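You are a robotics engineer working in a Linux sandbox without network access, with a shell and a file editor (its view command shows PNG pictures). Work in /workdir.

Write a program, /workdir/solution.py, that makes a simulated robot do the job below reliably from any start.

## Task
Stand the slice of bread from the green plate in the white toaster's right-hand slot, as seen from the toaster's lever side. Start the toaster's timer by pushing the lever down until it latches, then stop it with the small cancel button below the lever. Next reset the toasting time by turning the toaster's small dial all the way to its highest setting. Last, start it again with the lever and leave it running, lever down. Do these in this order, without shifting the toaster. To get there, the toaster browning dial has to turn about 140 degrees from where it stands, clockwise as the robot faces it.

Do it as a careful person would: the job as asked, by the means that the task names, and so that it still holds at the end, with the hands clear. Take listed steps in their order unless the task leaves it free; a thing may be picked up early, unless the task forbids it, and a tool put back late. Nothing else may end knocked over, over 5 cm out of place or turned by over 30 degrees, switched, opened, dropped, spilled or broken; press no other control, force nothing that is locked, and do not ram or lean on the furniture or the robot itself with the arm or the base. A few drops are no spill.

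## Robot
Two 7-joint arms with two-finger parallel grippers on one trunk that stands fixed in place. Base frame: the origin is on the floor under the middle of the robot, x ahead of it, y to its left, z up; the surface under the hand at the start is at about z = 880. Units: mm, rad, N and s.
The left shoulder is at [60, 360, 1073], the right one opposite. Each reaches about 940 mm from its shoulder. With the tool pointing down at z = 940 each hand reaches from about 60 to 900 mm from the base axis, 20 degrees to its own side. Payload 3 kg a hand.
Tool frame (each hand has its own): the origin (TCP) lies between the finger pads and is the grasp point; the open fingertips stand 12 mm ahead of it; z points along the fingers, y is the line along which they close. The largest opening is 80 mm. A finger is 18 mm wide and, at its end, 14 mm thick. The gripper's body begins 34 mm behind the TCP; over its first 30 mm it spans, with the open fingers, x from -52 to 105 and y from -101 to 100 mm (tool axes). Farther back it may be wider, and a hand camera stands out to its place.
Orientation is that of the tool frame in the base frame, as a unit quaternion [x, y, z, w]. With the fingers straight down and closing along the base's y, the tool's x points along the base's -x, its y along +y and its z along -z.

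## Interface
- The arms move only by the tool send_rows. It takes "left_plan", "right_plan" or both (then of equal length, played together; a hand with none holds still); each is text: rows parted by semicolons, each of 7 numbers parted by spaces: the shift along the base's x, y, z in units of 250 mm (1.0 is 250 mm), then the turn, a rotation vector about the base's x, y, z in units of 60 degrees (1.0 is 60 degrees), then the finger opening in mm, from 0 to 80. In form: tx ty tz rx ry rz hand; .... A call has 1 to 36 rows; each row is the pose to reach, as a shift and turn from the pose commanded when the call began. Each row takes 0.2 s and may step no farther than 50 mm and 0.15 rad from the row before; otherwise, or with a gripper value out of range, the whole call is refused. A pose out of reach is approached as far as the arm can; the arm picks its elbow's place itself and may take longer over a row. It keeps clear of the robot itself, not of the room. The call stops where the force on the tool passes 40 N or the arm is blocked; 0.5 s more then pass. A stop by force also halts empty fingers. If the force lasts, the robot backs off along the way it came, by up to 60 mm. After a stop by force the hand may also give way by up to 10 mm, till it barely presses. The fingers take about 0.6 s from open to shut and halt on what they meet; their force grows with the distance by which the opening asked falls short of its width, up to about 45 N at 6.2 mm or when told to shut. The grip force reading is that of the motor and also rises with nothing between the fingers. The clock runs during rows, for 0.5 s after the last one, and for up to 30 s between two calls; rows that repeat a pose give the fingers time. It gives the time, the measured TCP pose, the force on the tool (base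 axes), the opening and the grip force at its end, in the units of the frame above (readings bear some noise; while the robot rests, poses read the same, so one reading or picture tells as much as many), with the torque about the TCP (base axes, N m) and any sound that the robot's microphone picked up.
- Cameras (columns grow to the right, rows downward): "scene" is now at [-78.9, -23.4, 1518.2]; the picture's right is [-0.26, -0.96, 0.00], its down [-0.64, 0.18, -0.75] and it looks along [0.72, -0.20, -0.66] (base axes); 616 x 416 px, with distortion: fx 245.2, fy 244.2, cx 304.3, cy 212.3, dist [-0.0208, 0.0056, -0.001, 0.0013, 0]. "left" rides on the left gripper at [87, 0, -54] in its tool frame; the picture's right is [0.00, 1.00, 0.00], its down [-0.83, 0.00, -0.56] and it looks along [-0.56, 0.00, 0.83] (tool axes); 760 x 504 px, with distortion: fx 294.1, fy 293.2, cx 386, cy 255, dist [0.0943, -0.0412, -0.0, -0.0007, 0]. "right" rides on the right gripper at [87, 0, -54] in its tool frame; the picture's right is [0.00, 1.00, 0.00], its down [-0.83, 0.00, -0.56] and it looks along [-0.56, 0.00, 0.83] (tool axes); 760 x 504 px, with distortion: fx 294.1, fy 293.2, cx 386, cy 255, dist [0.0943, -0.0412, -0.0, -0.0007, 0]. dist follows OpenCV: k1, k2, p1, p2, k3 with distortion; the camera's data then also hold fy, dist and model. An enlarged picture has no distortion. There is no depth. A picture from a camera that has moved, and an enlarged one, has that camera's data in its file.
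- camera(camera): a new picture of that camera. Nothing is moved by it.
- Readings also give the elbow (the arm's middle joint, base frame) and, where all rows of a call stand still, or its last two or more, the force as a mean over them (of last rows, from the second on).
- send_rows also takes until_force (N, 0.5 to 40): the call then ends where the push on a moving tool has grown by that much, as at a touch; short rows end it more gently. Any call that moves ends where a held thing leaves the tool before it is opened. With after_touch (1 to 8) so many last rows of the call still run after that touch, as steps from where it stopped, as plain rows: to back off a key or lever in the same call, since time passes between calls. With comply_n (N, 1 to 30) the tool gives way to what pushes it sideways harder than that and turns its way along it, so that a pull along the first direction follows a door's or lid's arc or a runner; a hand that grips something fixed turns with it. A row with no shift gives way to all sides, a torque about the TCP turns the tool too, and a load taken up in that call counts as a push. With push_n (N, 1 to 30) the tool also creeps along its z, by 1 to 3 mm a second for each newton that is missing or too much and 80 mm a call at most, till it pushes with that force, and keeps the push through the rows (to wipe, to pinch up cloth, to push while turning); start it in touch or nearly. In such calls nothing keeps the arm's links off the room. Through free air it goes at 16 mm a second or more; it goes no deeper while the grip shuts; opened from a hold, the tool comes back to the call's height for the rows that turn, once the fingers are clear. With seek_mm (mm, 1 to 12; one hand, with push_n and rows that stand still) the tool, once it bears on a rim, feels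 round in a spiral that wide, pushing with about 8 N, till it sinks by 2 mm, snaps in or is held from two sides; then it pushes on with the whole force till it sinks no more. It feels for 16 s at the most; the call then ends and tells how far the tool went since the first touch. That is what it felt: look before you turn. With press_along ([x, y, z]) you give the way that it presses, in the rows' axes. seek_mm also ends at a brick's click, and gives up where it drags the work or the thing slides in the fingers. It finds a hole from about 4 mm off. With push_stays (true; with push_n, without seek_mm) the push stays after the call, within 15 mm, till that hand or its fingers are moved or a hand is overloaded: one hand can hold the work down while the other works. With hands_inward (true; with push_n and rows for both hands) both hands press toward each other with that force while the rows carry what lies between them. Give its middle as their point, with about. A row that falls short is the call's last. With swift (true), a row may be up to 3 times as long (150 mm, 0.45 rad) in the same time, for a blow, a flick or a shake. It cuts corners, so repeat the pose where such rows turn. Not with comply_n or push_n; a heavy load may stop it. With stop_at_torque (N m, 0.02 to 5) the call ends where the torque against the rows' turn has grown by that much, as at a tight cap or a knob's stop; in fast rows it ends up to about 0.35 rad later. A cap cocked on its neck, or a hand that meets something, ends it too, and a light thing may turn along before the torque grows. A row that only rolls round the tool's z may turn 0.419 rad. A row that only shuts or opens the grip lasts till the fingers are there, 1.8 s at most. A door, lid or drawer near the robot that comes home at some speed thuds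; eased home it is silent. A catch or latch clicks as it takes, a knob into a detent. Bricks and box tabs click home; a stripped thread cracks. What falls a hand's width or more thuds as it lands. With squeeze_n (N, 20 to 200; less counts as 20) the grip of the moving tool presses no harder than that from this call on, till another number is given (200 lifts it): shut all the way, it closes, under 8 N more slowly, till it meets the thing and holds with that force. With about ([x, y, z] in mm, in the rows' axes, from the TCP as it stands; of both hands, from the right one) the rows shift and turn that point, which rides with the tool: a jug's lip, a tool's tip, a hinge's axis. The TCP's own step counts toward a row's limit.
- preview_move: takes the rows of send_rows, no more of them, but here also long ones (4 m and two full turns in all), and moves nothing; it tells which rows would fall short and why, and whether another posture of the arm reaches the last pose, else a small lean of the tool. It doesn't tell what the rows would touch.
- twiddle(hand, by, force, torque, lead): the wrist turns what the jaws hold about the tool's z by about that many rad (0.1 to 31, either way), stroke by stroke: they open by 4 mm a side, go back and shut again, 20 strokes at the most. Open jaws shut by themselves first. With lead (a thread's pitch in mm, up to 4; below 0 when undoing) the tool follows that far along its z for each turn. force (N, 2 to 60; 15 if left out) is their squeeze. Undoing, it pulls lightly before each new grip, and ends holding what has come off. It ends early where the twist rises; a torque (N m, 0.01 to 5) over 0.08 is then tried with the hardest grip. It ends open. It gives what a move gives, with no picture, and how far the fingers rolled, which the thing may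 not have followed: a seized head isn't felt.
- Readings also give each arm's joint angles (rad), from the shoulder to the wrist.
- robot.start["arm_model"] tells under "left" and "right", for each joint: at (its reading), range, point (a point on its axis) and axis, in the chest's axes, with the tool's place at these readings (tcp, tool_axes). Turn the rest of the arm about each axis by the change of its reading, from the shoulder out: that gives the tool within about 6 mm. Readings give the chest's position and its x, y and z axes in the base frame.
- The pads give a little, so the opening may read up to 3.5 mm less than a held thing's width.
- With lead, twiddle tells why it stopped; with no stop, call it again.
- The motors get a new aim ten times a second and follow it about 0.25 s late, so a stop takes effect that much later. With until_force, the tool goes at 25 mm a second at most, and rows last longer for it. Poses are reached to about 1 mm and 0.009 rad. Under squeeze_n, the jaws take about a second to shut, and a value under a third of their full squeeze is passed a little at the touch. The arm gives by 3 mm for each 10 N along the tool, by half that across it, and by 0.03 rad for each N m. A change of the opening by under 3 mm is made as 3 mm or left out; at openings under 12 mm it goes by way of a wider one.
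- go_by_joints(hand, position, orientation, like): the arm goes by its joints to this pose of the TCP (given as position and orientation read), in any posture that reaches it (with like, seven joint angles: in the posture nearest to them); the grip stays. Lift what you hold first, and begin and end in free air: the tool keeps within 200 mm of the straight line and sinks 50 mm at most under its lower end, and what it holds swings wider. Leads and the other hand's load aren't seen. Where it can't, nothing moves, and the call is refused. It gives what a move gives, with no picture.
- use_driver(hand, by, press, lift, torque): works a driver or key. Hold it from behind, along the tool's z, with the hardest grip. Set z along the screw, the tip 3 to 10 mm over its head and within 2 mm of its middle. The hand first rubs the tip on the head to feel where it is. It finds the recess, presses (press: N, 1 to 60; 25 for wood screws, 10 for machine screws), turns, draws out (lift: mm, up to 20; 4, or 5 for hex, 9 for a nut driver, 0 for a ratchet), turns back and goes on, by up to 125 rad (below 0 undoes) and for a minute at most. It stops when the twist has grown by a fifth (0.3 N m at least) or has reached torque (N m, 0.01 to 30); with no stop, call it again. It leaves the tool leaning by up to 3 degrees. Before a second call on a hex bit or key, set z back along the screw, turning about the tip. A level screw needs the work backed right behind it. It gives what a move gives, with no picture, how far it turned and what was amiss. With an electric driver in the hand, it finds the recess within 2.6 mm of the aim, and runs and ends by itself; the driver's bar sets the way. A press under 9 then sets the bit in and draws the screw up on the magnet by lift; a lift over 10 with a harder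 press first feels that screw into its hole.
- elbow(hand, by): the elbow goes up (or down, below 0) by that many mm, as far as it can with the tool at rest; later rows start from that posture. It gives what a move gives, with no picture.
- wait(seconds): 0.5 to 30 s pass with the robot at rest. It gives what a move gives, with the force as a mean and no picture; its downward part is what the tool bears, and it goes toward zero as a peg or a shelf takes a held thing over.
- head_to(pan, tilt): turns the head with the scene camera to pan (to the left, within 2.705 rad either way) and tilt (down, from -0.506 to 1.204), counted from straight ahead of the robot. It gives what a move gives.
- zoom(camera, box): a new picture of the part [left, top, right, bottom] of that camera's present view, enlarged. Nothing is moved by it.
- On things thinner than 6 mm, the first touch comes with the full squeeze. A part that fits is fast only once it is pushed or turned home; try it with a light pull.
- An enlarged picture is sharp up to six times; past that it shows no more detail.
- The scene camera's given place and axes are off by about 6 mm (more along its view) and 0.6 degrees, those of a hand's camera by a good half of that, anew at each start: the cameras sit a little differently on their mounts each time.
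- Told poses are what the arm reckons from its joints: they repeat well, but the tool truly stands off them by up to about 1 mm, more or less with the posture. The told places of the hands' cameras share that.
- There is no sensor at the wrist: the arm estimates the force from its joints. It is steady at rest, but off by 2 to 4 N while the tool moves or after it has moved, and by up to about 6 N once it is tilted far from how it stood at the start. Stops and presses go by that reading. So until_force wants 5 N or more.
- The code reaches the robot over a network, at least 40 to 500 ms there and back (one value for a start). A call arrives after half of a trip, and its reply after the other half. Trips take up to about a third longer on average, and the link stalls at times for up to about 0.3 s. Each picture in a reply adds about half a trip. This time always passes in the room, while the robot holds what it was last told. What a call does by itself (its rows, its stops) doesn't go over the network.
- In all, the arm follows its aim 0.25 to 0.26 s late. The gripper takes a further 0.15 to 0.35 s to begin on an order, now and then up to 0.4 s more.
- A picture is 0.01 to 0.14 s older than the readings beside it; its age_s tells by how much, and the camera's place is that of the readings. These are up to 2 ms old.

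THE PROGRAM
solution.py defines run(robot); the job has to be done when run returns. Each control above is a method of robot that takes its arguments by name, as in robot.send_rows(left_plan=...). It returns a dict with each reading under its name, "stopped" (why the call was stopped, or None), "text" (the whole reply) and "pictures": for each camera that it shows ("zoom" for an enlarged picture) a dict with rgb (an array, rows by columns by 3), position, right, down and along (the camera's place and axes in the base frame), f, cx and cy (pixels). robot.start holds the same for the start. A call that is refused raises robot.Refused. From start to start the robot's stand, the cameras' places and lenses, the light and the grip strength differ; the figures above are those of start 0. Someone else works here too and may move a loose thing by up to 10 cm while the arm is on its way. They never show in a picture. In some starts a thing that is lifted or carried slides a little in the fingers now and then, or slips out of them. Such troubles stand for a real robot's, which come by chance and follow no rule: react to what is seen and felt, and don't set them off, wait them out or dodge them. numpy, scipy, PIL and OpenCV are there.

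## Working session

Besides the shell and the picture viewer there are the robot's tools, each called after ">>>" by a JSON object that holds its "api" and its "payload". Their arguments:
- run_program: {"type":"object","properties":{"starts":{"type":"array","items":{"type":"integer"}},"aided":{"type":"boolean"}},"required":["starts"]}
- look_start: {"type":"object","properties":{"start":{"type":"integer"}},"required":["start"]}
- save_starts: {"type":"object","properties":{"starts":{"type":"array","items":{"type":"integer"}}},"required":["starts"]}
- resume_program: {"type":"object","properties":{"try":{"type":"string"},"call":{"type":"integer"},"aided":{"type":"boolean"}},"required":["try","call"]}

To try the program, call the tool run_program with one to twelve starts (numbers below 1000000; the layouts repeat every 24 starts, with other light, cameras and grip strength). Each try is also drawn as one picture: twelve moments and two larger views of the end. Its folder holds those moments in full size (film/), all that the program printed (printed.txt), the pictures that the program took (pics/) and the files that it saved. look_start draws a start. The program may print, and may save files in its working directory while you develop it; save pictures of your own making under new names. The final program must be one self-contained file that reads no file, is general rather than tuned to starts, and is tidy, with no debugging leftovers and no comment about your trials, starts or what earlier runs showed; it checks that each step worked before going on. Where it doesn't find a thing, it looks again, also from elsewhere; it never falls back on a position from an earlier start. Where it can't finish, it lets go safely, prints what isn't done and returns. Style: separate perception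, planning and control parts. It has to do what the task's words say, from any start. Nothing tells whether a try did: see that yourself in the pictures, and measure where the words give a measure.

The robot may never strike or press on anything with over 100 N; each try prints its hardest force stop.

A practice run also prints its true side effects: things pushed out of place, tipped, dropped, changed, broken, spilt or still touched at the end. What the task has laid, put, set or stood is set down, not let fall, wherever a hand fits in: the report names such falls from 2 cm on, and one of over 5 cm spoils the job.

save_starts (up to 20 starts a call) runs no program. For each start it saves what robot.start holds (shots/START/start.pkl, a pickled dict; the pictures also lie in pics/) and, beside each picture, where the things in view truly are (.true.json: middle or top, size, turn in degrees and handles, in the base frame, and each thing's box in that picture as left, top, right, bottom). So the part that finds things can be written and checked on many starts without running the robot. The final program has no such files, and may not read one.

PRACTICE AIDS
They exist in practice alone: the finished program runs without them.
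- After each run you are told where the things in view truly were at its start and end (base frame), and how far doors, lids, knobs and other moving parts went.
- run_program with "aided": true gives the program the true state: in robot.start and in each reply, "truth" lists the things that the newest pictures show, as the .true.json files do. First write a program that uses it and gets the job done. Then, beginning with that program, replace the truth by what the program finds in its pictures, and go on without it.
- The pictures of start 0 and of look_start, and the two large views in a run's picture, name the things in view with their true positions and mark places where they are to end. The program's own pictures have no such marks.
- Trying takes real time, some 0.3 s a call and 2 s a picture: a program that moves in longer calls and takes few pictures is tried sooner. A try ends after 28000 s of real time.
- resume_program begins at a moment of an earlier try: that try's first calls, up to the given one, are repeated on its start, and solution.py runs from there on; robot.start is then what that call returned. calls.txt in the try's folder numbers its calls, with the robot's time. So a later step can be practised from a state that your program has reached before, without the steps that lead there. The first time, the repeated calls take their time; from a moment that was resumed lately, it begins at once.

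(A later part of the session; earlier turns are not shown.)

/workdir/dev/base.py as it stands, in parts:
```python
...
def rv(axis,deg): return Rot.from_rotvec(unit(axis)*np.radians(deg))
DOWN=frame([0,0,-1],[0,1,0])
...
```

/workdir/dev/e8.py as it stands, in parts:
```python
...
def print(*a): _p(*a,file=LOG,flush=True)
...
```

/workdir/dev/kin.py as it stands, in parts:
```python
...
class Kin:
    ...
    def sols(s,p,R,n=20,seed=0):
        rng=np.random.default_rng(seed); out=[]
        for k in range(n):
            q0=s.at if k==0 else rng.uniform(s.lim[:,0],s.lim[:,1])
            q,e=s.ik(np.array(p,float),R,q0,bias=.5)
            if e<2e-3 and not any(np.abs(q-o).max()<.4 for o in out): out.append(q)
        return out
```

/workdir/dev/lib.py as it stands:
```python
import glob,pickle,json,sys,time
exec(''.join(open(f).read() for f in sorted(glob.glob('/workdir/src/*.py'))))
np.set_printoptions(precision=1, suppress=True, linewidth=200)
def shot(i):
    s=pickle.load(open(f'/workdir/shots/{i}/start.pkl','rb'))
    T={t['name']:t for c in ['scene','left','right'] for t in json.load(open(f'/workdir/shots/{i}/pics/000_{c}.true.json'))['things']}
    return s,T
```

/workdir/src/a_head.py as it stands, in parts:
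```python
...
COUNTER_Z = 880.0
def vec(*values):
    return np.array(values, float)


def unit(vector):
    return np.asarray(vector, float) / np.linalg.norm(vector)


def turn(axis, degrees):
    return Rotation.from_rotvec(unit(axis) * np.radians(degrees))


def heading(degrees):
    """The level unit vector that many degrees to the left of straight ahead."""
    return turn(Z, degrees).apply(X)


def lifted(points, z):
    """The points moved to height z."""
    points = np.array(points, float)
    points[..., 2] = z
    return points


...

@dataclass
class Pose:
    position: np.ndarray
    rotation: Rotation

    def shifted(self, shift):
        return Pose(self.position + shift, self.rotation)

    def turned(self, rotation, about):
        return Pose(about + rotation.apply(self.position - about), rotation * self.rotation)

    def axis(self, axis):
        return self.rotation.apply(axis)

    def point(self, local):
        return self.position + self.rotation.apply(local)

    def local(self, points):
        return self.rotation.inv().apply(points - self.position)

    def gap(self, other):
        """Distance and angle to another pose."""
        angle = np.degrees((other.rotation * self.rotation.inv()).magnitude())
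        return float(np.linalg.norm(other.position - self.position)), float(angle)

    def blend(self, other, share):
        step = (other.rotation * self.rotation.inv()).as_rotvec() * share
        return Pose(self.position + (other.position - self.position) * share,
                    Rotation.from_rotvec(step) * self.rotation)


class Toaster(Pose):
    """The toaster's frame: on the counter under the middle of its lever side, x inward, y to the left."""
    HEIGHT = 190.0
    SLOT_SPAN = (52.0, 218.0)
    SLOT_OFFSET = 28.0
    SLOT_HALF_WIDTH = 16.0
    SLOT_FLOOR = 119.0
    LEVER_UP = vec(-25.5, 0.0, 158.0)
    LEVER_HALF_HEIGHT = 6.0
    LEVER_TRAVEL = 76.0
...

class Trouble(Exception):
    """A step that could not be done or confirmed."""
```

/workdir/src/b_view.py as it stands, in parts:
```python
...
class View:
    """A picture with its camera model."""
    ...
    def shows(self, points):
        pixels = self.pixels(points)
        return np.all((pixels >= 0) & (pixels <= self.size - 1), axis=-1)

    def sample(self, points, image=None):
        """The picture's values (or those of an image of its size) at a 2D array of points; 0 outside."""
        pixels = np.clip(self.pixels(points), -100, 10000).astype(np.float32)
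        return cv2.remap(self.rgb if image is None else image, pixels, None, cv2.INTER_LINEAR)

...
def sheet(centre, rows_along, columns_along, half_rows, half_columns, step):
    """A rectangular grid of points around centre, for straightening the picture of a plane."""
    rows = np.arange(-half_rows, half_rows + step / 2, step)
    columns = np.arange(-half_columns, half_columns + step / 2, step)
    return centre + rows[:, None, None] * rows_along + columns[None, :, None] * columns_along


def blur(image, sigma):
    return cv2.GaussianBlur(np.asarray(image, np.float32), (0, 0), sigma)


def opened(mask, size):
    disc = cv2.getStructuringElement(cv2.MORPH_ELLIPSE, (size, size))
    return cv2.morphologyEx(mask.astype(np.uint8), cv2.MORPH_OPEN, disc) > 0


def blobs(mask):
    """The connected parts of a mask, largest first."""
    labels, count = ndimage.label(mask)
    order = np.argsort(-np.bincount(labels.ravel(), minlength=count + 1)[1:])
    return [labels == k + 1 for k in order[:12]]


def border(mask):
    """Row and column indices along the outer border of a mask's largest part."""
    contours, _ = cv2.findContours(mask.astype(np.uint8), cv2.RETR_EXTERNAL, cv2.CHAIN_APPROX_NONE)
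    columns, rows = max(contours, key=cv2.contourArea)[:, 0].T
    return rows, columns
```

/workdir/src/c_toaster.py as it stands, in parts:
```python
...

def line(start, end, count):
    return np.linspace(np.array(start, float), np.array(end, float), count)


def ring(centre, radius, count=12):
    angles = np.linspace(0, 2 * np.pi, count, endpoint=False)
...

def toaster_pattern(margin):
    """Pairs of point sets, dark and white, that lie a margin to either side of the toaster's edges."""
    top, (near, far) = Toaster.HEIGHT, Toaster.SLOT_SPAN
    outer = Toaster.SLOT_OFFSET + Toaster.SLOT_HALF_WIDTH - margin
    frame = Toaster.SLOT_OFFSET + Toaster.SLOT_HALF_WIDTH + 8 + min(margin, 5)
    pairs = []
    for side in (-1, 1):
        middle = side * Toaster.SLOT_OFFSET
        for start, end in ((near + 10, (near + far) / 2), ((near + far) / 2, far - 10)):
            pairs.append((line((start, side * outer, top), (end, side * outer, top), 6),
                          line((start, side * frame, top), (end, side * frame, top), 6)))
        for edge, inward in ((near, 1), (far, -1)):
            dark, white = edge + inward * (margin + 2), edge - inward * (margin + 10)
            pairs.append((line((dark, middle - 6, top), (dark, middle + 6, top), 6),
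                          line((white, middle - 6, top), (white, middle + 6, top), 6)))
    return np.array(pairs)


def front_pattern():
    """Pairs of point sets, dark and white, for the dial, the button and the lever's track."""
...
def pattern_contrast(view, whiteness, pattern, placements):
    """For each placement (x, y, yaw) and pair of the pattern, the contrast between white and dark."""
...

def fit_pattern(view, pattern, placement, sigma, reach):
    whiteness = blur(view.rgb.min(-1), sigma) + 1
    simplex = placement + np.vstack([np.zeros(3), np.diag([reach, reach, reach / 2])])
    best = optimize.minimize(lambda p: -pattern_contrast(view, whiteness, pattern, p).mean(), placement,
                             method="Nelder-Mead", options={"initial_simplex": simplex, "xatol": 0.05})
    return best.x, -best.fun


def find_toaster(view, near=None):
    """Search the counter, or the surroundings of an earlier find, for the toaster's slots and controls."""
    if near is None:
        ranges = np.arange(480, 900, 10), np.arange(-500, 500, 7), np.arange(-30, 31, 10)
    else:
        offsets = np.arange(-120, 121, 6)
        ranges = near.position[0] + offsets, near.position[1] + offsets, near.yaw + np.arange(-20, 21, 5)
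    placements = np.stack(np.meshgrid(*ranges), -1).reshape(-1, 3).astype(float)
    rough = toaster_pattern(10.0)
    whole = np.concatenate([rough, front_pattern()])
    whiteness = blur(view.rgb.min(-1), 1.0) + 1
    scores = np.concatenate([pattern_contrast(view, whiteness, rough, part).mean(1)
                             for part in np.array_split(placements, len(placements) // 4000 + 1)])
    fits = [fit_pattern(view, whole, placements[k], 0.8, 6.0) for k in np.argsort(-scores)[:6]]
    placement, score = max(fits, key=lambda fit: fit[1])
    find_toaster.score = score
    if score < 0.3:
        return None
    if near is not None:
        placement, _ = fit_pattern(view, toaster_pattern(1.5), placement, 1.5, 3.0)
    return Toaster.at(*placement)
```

```bash
cd /workdir && python - <<'E'
import re
s=open('src/a_head.py').read()
i=s.index('@dataclass\nclass Plate'); j=s.index('class Trouble')
s=s[:i]+'''@dataclass
class Worktop:
    """What the bread can lie on: the counter behind its front edge, and the plate."""
    edge_point: np.ndarray
    inward: np.ndarray
    plate: np.ndarray
    PLATE_RADIUS = 110.0
    RIM_Z = COUNTER_Z + 25.0
    WELL_RADIUS = 62.0
    WELL_Z = COUNTER_Z + 11.0

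    def depth(self, points):
        """How far behind the counter's edge points lie."""
        return (points - self.edge_point) @ self.inward

    def from_plate(self, points):
        return np.linalg.norm((points - self.plate)[..., :2], axis=-1)

    def height(self, points):
        """The height of the surface under points; 0 over the floor."""
        radius = self.from_plate(points)
        dish = np.interp(radius, (self.WELL_RADIUS, self.PLATE_RADIUS), (self.WELL_Z, self.RIM_Z))
        return np.where(radius <= self.PLATE_RADIUS, dish, np.where(self.depth(points) >= 0, COUNTER_Z, 0.0))


@dataclass
class Bread:
    """A slice lying flat; its axis is the one of its two that points more nearly away from the robot."""
    centre: np.ndarray
    yaw: float
    length: float
    width: float
    THICKNESS = 12.0
    AREA = 9800.0

    def along(self, distance):
        return self.centre + np.multiply.outer(distance, heading(self.yaw))


'''+s[j:]
open('src/a_head.py','w').write(s)
s=open('src/c_toaster.py').read().replace("    find_toaster.score = score\n","")
open('src/c_toaster.py','w').write(s)
E
cat > src/d_bread.py <<'E'
# ---- the plate, the counter and the bread ------------------------------------------------------------

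def is_green(rgb):
    red, green, blue = np.moveaxis(rgb, -1, 0)
    return (green > 1.7 * red + 8) & (green > 1.15 * blue + 4)


def find_plate(view, around, reach):
    """The middle of the green plate, from the circle of its rim."""
    step = max(1.0, reach / 200)
    grid = sheet(lifted(around, Worktop.RIM_Z), X, Y, reach, reach, step)
    green = is_green(view.sample(grid))
    half = Worktop.PLATE_RADIUS + 20
    radius = np.linalg.norm(sheet(0 * X, X, Y, half, half, step), axis=-1) - Worktop.PLATE_RADIUS
    inner, outer = (radius > -20) & (radius < 0), (radius > 0) & (radius < 20)
    match = cv2.filter2D(green.astype(np.float32), -1, inner / inner.sum() - outer / outer.sum(),
                         borderType=cv2.BORDER_CONSTANT)
    if match.max() < 0.3:
        return None
    return grid[np.unravel_index(np.argmax(blur(match, 1.0)), match.shape)]


def find_counter_edge(view, around):
    """A point on the counter's front edge and the way inward: where the stone's speckle begins."""
    best = (0.0, None)
    for yaw in np.arange(-24, 25, 2):
        grid = sheet(lifted(around, COUNTER_Z), heading(yaw), heading(yaw + 90), 260, 260, 2.0)
        colours = view.sample(grid)
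        brightness = np.log(colours.sum(-1) + 40)
        speckle = np.minimum(np.abs(brightness - cv2.medianBlur(brightness, 5)), 0.1)
        usable = ndimage.binary_erosion(view.shows(grid) & ~is_green(colours), iterations=3)
        total, count = (np.convolve(rows.sum(1), np.ones(10), "valid") for rows in (speckle * usable, usable))
        level = total / np.maximum(count, 1)
        rise = np.where(np.minimum(count[10:], count[:-10]) > 500, (level[10:] + 0.01) / (level[:-10] + 0.01), 0)
        row = int(np.argmax(rise))
        if rise[row] > best[0]:
            best = (rise[row], (grid[row + 10, grid.shape[1] // 2], heading(yaw)))
    return best[1] if best[0] > 1.6 else None


def is_crust(rgb):
    red, green, blue = np.moveaxis(rgb + 1, -1, 0)
    return (red > 25) & (green > 0.42 * red) & (green < 0.85 * red) & (blue < 0.6 * green)


def slice_from_outline(outline):
    """Centre, axis and size of a roughly rectangular outline."""
    sides = (np.roll(outline, -12, 0) - outline)[:, :2] @ (1, 1j)
    yaw = float(np.degrees(np.angle(np.sum(np.abs(sides) * np.exp(4j * np.angle(sides)))) / 4))
    own = turn(Z, -yaw).apply(outline)
    low, high = own.min(0), own.max(0)
    return Bread(turn(Z, yaw).apply((low + high) / 2), yaw, *(high - low)[:2])


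def find_bread(view, around, reach, top):
    """The slice lying within reach of a place, its upper face at height top: pale, slice-sized, crust-rimmed."""
    step = max(1.0, reach / 250)
    grid = sheet(lifted(around, top), X, Y, reach, reach, step)
    colours, shown = view.sample(grid), view.shows(grid)
    stone = shown & ~is_green(colours)
    if stone.sum() < 500:
        return None
    red, green, blue = np.moveaxis(colours + 1, -1, 0)
    ground = np.median(red[stone])
    found = []
    for level in (1.35, 1.7, 2.1):
        for whitest in (0.92, 0.8):
            pale = (red > level * ground) & (green > 0.45 * red) & (green < 1.08 * red) & (blue < whitest * red)
            for part in blobs(opened(pale, int(15 / step) | 1)):
                part = ndimage.binary_fill_holes(part)
                area = part.sum() * step ** 2
                if not 0.7 < area / Bread.AREA < 1.35 or not shown[ndimage.binary_dilation(part)].all():
                    continue
                bread = slice_from_outline(grid[border(part)])
                inside = ndimage.binary_erosion(part, iterations=int(8 / step))
                crust_rimmed = np.median((blue / red)[border(part)]) < 0.9 * np.median((blue / red)[inside])
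                if crust_rimmed and 85 < min(bread.length, bread.width) and max(bread.length, bread.width) < 130:
                    found.append((area / (bread.length * bread.width), bread))
    return max(found, key=lambda entry: entry[0])[1] if found else None


E
cd dev; cat > t7.py <<'E'
from lib import *
for i in range(0,40,2):
    s,T=shot(i); c=np.array(T['slice of bread']['centre']); out=[]
    for cam in ('scene','right'):
        v=View(s['pictures'][cam]); t0=time.time()
        p=find_plate(v,vec(600,0,0),500) if cam=='scene' else find_plate(v,c,200)
        b=find_bread(v,c if p is None else p,220,904)
        out+=[None if p is None else (p-c-[-1,-1,0])[:2],None if b is None else np.r_[(b.centre-c)[:2],b.yaw,b.length,b.width]]
        if cam=='right':
            e=find_counter_edge(v,c); out.append(None if e is None else np.r_[e[0][0]-c[0]+111,np.degrees(e[1][1])])
    print(i,*out,round(time.time()-t0,1))
E
python t7.py
```

```text
0 [0. 0.] [ -2.4  -1.4  10.2 122.5 108.7] [ 1. -3.] [ -1.3  -4.8  10.2 113.2 108.5] None 0.5
2 [0.  8.5] [ -3.4   6.2  11.1 121.9 109.3] [-1. -5.] [ -3.4  -6.2  10.6 114.4 108.1] [-9.  0.] 0.5
4 [2.5 3.5] [ -0.5   1.4   9.5 122.6 109.3] [ 8. -5.] [  6.1  -5.6   9.8 113.  107.2] None 0.5
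6 [-2.5  6. ] [ -6.    4.   10.1 122.2 107.7] [-2.  0.] [ -2.5  -0.2  10.3 113.3 109.3] None 0.5
8 [2.5 7.5] [ -2.1   4.6  11.  122.2 109.4] [ 1. -3.] [ -0.4  -3.8  10.  115.3 110.1] [1. 0.] 0.4
10 [2.5 0. ] [ -2.2  -3.    8.9 120.5 106.4] [-5.  1.] None None 0.4
12 [5. 0.] [ -0.5  -1.5  11.3 121.2 109. ] [ 4. -6.] [  3.9  -6.3  10.1 112.6 107.9] None 0.4
14 [-7.5  0. ] [-11.6  -2.5  10.4 122.3 109. ] [-2. -2.] None None 0.4
16 [-15.   13.5] [-16.9  10.8  10.5 121.4 108.4] [-4.  3.] [ -5.    1.8  10.1 115.3 110. ] [-17.   0.] 0.5
18 [-7.5  8.5] [ -9.5   4.9   9.5 121.8 108.8] [ 2. -1.] [ -0.2  -2.8   9.6 115.4 109.2] [-13.   0.] 0.5
20 [-2.5 11. ] [ -5.3   8.2   9.7 123.4 108.7] [-7.  3.] [ -8.2   1.5   9.7 114.2 109.7] None 0.4
22 [0.  8.5] [ -3.5   5.7  10.3 121.6 108.2] [-2. -3.] [ -3.8  -3.9  10.3 113.7 108.7] None 0.4
24 [ 0. -5.] [ -3.1  -6.3   9.3 124.3 110.3] [-4. -2.] [ -5.2  -3.2  10.  116.5 109. ] [-53.   0.] 0.4
26 [0. 6.] [ -2.5   3.4  10.4 121.7 108.7] [0. 0.] [ -2.2  -1.3  10.1 113.5 107.9] [-7.  0.] 0.4
28 [ 7.5 -7.5] [  3.9  -8.3   9.2 121.7 109. ] [-4.  2.] None None 0.4
30 [-5.   8.5] [ -8.8   7.   11.3 121.  109.6] [ 3. -3.] [  1.4  -4.1   9.9 116.  108.8] [-37.   0.] 0.4
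32 [-22.5   1. ] [-25.8  -2.3  10.7 118.7 106.5] [-5.  0.] [ -6.2  -0.7  10.7 113.5 109.3] None 0.4
34 [-12.5  11. ] [-13.8   8.6  10.3 120.6 108.3] [-6.  3.] None None 0.4
36 [12.5 -6.5] [  8.8  -8.8   9.9 126.7 113. ] [-5.  2.] [ -6.5   0.2  10.1 115.  109. ] [-13.   0.] 0.5
38 [-5.   7.5] [ -7.6   5.8  11.2 121.8 109.2] [ 4. -1.] [  2.7  -2.4   9.9 114.4 108.2] [3. 0.] 0.4
```

```bash
cd /workdir/dev && cat > t8.py <<'E'
from lib import *
ims=[]
for i in (0,1,2,3,5,7,11,18):
  row=[]
  s,T=shot(i)
  for h in ('left','right'):
    v=View(s['pictures'][h]); P=Pose(np.array(s[h+'_position']),Rotation.from_quat(s[h+'_orientation']))
    for side in (-1,1):
        S=sheet(P.point([9,side*46,0]),P.axis(-Z),P.axis(Y),28,24,.25)
        im=(np.clip(v.sample(S)/255,0,1)**.6*255).astype(np.uint8).copy()
        for z in (12,0,-6): cv2.line(im,(0,int((28-z)*4)),(8,int((28-z)*4)),(255,255,0),1)
        cv2.line(im,(int((24-side*6)*4),0),(int((24-side*6)*4),12),(255,255,0),1)
        row.append(im)
  ims.append(np.hstack(row))
W=np.vstack([np.hstack(ims[k:k+2]) for k in range(0,8,2)]); cv2.imwrite('../v/a.png',W[...,::-1])
E
python t8.py
```

```text
(no output)
```

View /workdir/v/a.png

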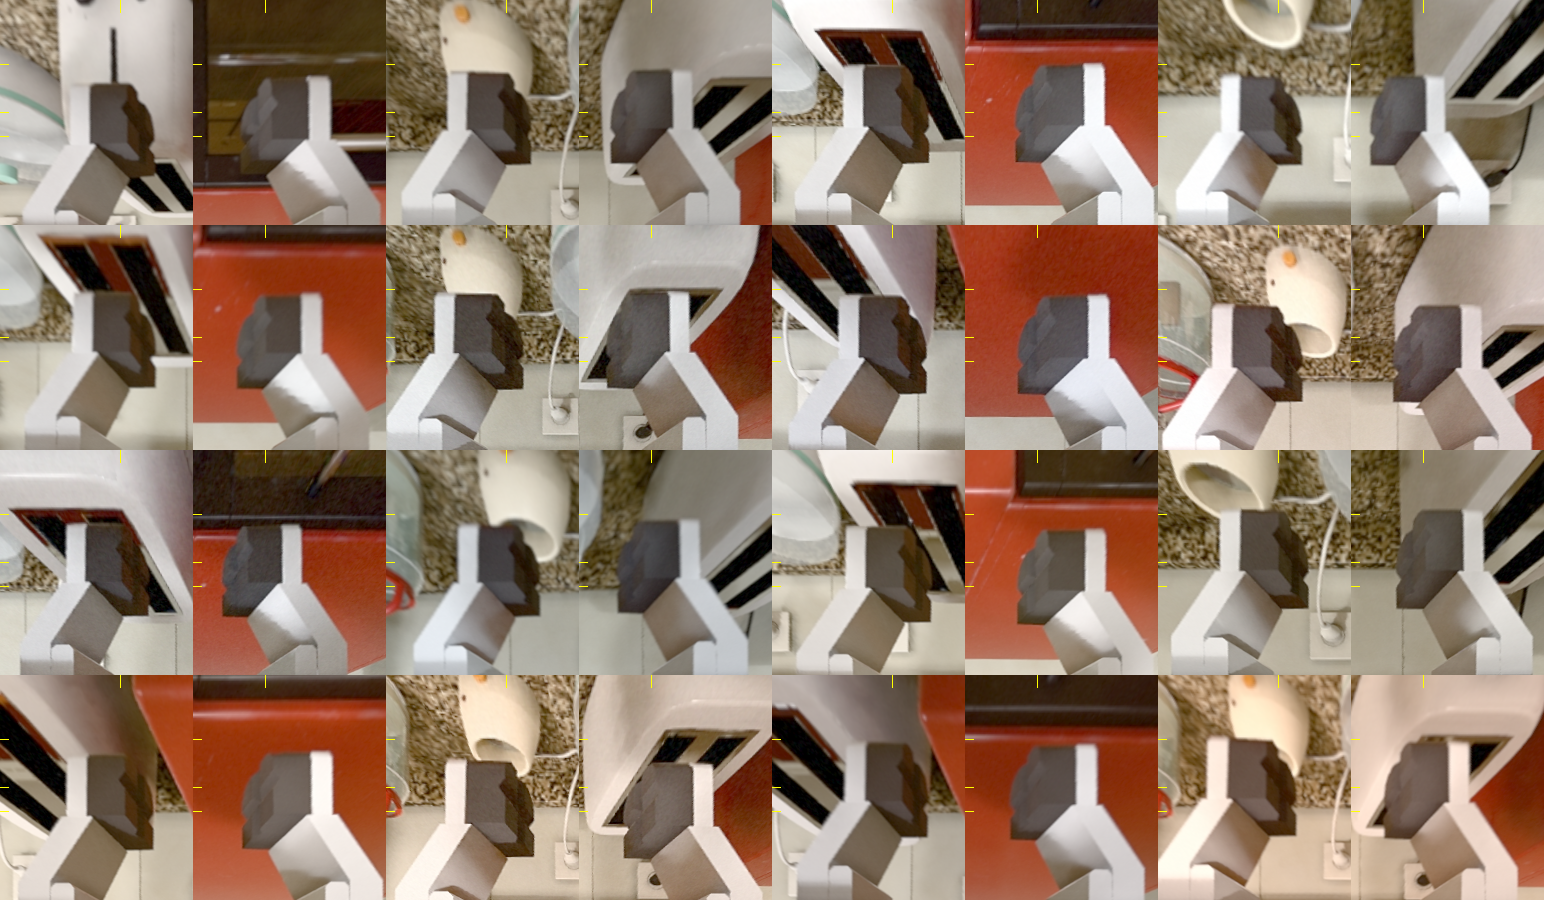

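```bash
cd /workdir && cat > src/bb_fingers.py <<'E'
def line(start, end, count):
    return np.linspace(np.array(start, float), np.array(end, float), count)


# ---- where a hand camera truly sits ------------------------------------------------------------------

def pad_pattern(opening, margin):
    """Point pairs in the tool frame, dark and light, across the seams between finger pads and fingers."""
    corner = vec(9.0, opening / 2 + 9.3, -6.5)
    seams = ((line(corner + (0, 0, 3), corner + (0, 0, 14), 8), Y),
             (line(corner + (0, -1.5, -1.4), corner + (0, -7.5, -6.9), 8), unit((0, 1, -1.1))))
    return np.array([((seam - margin * outward) * (1, side, 1), (seam + margin * outward) * (1, side, 1))
                     for seam, outward in seams for side in (-1, 1)])


def camera_shift(view, hand, opening):
    """The correction, in the tool frame, to a hand camera's place that puts the fingers where they are seen."""
    brightness = np.log(blur(view.rgb.mean(-1), 1.0) + 15)

    def contrast(shifts, margin):
        pattern = pad_pattern(opening, margin)
        points = pattern.reshape(-1, 3) - np.atleast_2d(shifts)[:, None]
        values = view.sample(hand.point(points.reshape(-1, 3)).reshape(points.shape), brightness)
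        values = values.reshape(len(points), *pattern.shape[:3])
        return np.tanh(values[:, :, 1] - values[:, :, 0]).mean((1, 2))

    steps = np.arange(-10.5, 11, 1.5)
    shifts = np.stack(np.meshgrid(steps, steps, steps), -1).reshape(-1, 3)
    rough = shifts[np.argmax(contrast(shifts, 1.8))]
    best = optimize.minimize(lambda shift: -contrast(shift, 0.5)[0], rough, method="Nelder-Mead",
                             options={"initial_simplex": rough + np.vstack([0 * X, np.eye(3)]), "xatol": 0.02})
    camera_shift.score=-best.fun
    return best.x if -best.fun > 0.2 else None


E
python - <<'E'
s=open('/workdir/src/c_toaster.py').read()
s=s.replace('''def line(start, end, count):
    return np.linspace(np.array(start, float), np.array(end, float), count)


''','')
open('/workdir/src/c_toaster.py','w').write(s)
E
cd dev; cat > t9.py <<'E'
from lib import *
A=[];E0=[];E1=[]
for i in range(0,40):
    s,T=shot(i); c=np.array(T['slice of bread']['centre']); o=[]
    for h in ('left','right'):
        P=Pose(np.array(s[h+'_position']),Rotation.from_quat(s[h+'_orientation']))
        sh=camera_shift(View(s['pictures'][h]),P,80.); A.append(np.r_[sh,camera_shift.score*100]); o.append(A[-1])
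    for L,shift in ((E0,0*X),(E1,P.rotation.apply(sh))):
        v=View(s['pictures']['right'],shift); L.append((find_plate(v,c,200)-c-[-1,-1,0])[:2])
    if i<12: print(i,*o,E0[-1],E1[-1])
A=np.array(A); np.set_printoptions(precision=2); print(A.mean(0),A.std(0),A.min(0),A.max(0)); print(np.mean(E0,0),np.std(E0,0),np.mean(E1,0),np.std(E1,0))
E
python t9.py
```

```text
0 [ 0.3 -1.3 -0.  72. ] [ 3.1  2.4 -4.5 71.2] [ 1. -3.] [-2.  0.]
1 [-0.1 -2.1 -3.5 78.1] [ 7.2  4.8 -6.3 59.4] [ 4. -6.] [-1.  0.]
2 [ 2.5 -1.1 -4.5 75.4] [ 1.   4.3 -3.7 70.7] [-1. -5.] [-2. -1.]
3 [-1.7 -2.1 -0.9 79.7] [-1.7  1.   3.9 45.9] [-7. -1.] [-7. -2.]
4 [-1.5  1.7 -1.4 80.4] [ 3.1  2.  -3.6 67.3] [ 8. -5.] [ 5. -2.]
5 [ 4.9  2.3 -4.9 80.8] [ 3.9  0.2 -4.7 63.7] [ 2. -6.] [-2. -5.]
6 [ 0.8  2.3  0.3 79.7] [ 0.9 -1.5 -4.7 69.2] [-2.  0.] [-1.  1.]
7 [ 0.2 -2.7 -0.6 76.8] [-0.5 -0.2 -4.4 69. ] [-4. -1.] [-2.  0.]
8 [ 0.1  1.2  3.4 81.2] [-0.2  3.4  0.2 63.6] [ 1. -3.] [1. 0.]
9 [ 2.8  0.3 -3.8 75.5] [ 5.8  1.8 -0.9 73.8] [ 6. -1.] [0. 1.]
10 [-3.5  0.4 -5.1 82. ] [-0.2 -3.9 -2.  71.6] [-5.  1.] [-4. -2.]
11 [-0.8 -1.4  0.2 77.7] [-0.2  0.7  3.5 40.8] [-2.  0.] [-2.  0.]
[ 0.37  0.44 -2.   71.38] [ 2.78  1.88  3.67 10.12] [ -5.58  -4.48 -11.44  40.7 ] [ 7.23  4.83  4.56 85.14]
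[-0.85 -1.57] [3.66 2.6 ] [-1.12 -0.45] [2.12 1.76]
```

```bash
cd /workdir && sed -i 's/corner = vec(9.0, opening \/ 2 + 9.3, -6.5)/corner = vec(9.0, opening \/ 2 + 9.3, -4.6)/; s/np.arange(-10.5, 11, 1.5)/np.arange(-13.5, 14, 1.5)/; /camera_shift.score/d' src/bb_fingers.py && python - <<'E'
s=open('/workdir/src/c_toaster.py').read()
i=s.index('def fit_pattern')
s=s[:i]+'''def fit_pattern(view, pattern, placement, sigma, reach):
    """The nearby placement that suits the pattern best, and its score; a reach of 0 holds that value."""
    whiteness = blur(view.rgb.min(-1), sigma) + 1
    simplex = placement + np.vstack([np.zeros(3), np.diag(reach)])
    best = optimize.minimize(lambda p: -pattern_contrast(view, whiteness, pattern, p).mean(), placement,
                             method="Nelder-Mead", options={"initial_simplex": simplex, "xatol": 0.05})
    return best.x, -best.fun


def search_pattern(view, pattern, xs, ys, yaws):
    """The six best of a grid of placements."""
    placements = np.stack(np.meshgrid(xs, ys, yaws), -1).reshape(-1, 3).astype(float)
    whiteness = blur(view.rgb.min(-1), 1.0) + 1
    scores = np.concatenate([pattern_contrast(view, whiteness, pattern, part).mean(1)
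                             for part in np.array_split(placements, len(placements) // 4000 + 1)])
    return placements[np.argsort(-scores)[:6]]


def find_toaster(view):
    """Search the whole counter for the toaster's slots and controls."""
    slots = slot_pattern(10.0)
    whole = np.concatenate([slots, front_pattern()])
    guesses = search_pattern(view, slots, np.arange(480, 900, 10), np.arange(-500, 500, 7), np.arange(-30, 31, 10))
    placement, score = max((fit_pattern(view, whole, guess, 0.8, (6, 6, 3)) for guess in guesses),
                           key=lambda fit: fit[1])
    return Toaster.at(*placement) if score > 0.3 else None


def locate_slots(view, toaster):
    """The toaster's place from a close view of its top."""
    offsets = np.arange(-120, 121, 6)
    x, y, _ = toaster.position
    guesses = search_pattern(view, slot_pattern(8.0), x + offsets, y + offsets, toaster.yaw + np.arange(-20, 21, 5))
    placement = guesses[0]
    for margin in (5.0, 2.0):
        placement, score = fit_pattern(view, slot_pattern(margin), placement, 1.5, (3, 3, 1.5))
    return Toaster.at(*placement) if score > 0.3 else None


def control_pattern(margin):
    """Pairs of point sets, dark and white, a margin to either side of the outlines of dial and button."""
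    pairs = []
    for front, radius in ((Toaster.DIAL, Toaster.DIAL_RADIUS), (Toaster.BUTTON, Toaster.BUTTON_RADIUS)):
        for outward, depth, across in ((Y, 0.5, Z), (-Y, 0.5, Z), (Z, 0.0, Y), (-Z, 1.0, Y)):
            middle = front * (depth, 1, 1) + line(-0.2 * radius * across, 0.2 * radius * across, 5)
            pairs.append((middle + (radius - margin) * outward, middle + (radius + margin) * outward))
    return np.array(pairs)


def locate_controls(view, toaster):
    """The toaster's place from a close view of its lever side, taken from above the dial."""
    x, y, _ = toaster.position
    placement = search_pattern(view, control_pattern(4.0), x + np.arange(-30, 31, 3), y + np.arange(-40, 41, 2),
                               [toaster.yaw])[0]
    for margin in (2.0, 0.8):
        placement, score = fit_pattern(view, control_pattern(margin), placement, 1.0, (2, 1, 0))
    return Toaster.at(*placement) if score > 0.15 else None


def lever_travel(view, toaster):
    """How far down the lever stands, as a share of its travel; None if it isn't seen."""
    drops = np.arange(-10.0, Toaster.LEVER_TRAVEL + 11)
    knob = Toaster.LEVER_UP - drops[:, None, None] * Z

    def whiteness(offsets):
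        points = knob + np.multiply.outer(offsets, Y)
        return view.sample(toaster.point(points.reshape(-1, 3)).reshape(points.shape)).min(-1).mean(1)

    sides = [(whiteness(side * np.arange(8, 16)), whiteness(side * np.arange(22, 29))) for side in (-1, 1)]
    contrast = np.min([(white - dark) / (white + dark + 30) for dark, white in sides], axis=0)
    contrast = ndimage.uniform_filter1d(contrast, 7)
    return drops[np.argmax(contrast)] / Toaster.LEVER_TRAVEL if contrast.max() > 0.15 else None


def dial_setting(view, toaster):
    """The angle of the dial's white mark, clockwise from the top; None if it isn't seen."""
    step, centre = 0.1, toaster.point(Toaster.DIAL)
    face = view.sample(sheet(centre, toaster.axis(Z), toaster.axis(-Y), 18, 18, step)).mean(-1)
    offsets = sheet(0 * X, X, Y, 18, 18, step)[..., :2]
    radius = np.linalg.norm(offsets, axis=-1)
    rim = np.sign(radius - Toaster.DIAL_RADIUS) * (np.abs(radius - Toaster.DIAL_RADIUS) < 1.5) / (radius + 1)
    match = cv2.filter2D(np.log(face + 15), -1, rim - rim.mean() * (rim != 0) / (rim != 0).mean())
    middle = offsets[np.unravel_index(np.argmax(np.where(radius < 4, match, -np.inf)), match.shape)]
    angles = np.arange(-50.0, 310.0)
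    rays = np.stack([np.cos(np.radians(angles)), np.sin(np.radians(angles))])
    spokes = (middle[:, None, None] + rays[..., None] * np.arange(5.0, 9.0, 0.25) + 18) / step
    brightness = ndimage.gaussian_filter1d(ndimage.map_coordinates(face, spokes, order=1).min(1), 4, mode="wrap")
    return angles[np.argmax(brightness)] if brightness.max() > 1.6 * np.median(brightness) + 6 else None


'''
s=s.replace('toaster_pattern','slot_pattern').replace("either side of the toaster's edges","either side of the slots' edges")
open('/workdir/src/c_toaster.py','w').write(s)
E
cd dev; cat > t10.py <<'E'
from lib import *
T=Toaster.at(717.5,60,0)
def V(n): return View(pickle.load(open(f'../runs/{n}.pkl','rb'))['pic'])
for n in ('004_start0/top1','004_start0/top2'):
    t=locate_slots(V(n),Toaster.at(740,50,2)); print(n,t and (t.position,t.yaw))
for n in ('004_start0/front1','007_start0/l2'):
    t=locate_controls(V(n),Toaster.at(722,55,0)); print(n,t and (t.position,t.yaw),lever_travel(V(n),T),dial_setting(V(n),T))
for n in 'd0 g0 g1 g2 g3 g4 g5 d1'.split(): print(n,dial_setting(V('009_start0/'+n),T))
E
python t10.py; cat > t11.py <<'E'
import pickle,numpy as np
from kin import *; from base import *
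s=pickle.load(open('../shots/0/start.pkl','rb')); K=Kin(s,'left')
for p,lean in (([852,32,1195],30),([852,32,1195],33),([852,32,1195],36),([845,32,1200],33),([740,60,1230],15),([740,60,1230],25),([760,60,1200],25)):
    S=K.sols(p,rv(Y,-lean)*DOWN,n=8); print(p,lean,[round(K.margin(q),2) for q in S])
E
python t11.py
```

```text
004_start0/top1 (array([719.2,  57.7, 880. ]), 0.08576418754224649)
004_start0/top2 (array([716. ,  59.7, 880. ]), -0.9623413048508734)
004_start0/front1 (array([722. ,  58.2, 880. ]), 0.0) 0.07894736842105263 113.0
007_start0/l2 (array([718.3,  60.9, 880. ]), 0.0) 0.3815789473684211 None
d0 96.0
g0 97.0
g1 130.0
g2 157.0
g3 198.0
g4 225.0
g5 None
d1 256.0
[852, 32, 1195] 30 []
[852, 32, 1195] 33 []
[852, 32, 1195] 36 [np.float64(0.59), np.float64(0.55)]
[845, 32, 1200] 33 [np.float64(0.42)]
[740, 60, 1230] 15 [np.float64(0.88), np.float64(0.85)]
[740, 60, 1230] 25 [np.float64(1.17), np.float64(1.15)]
[760, 60, 1200] 25 [np.float64(1.15), np.float64(1.12)]
```

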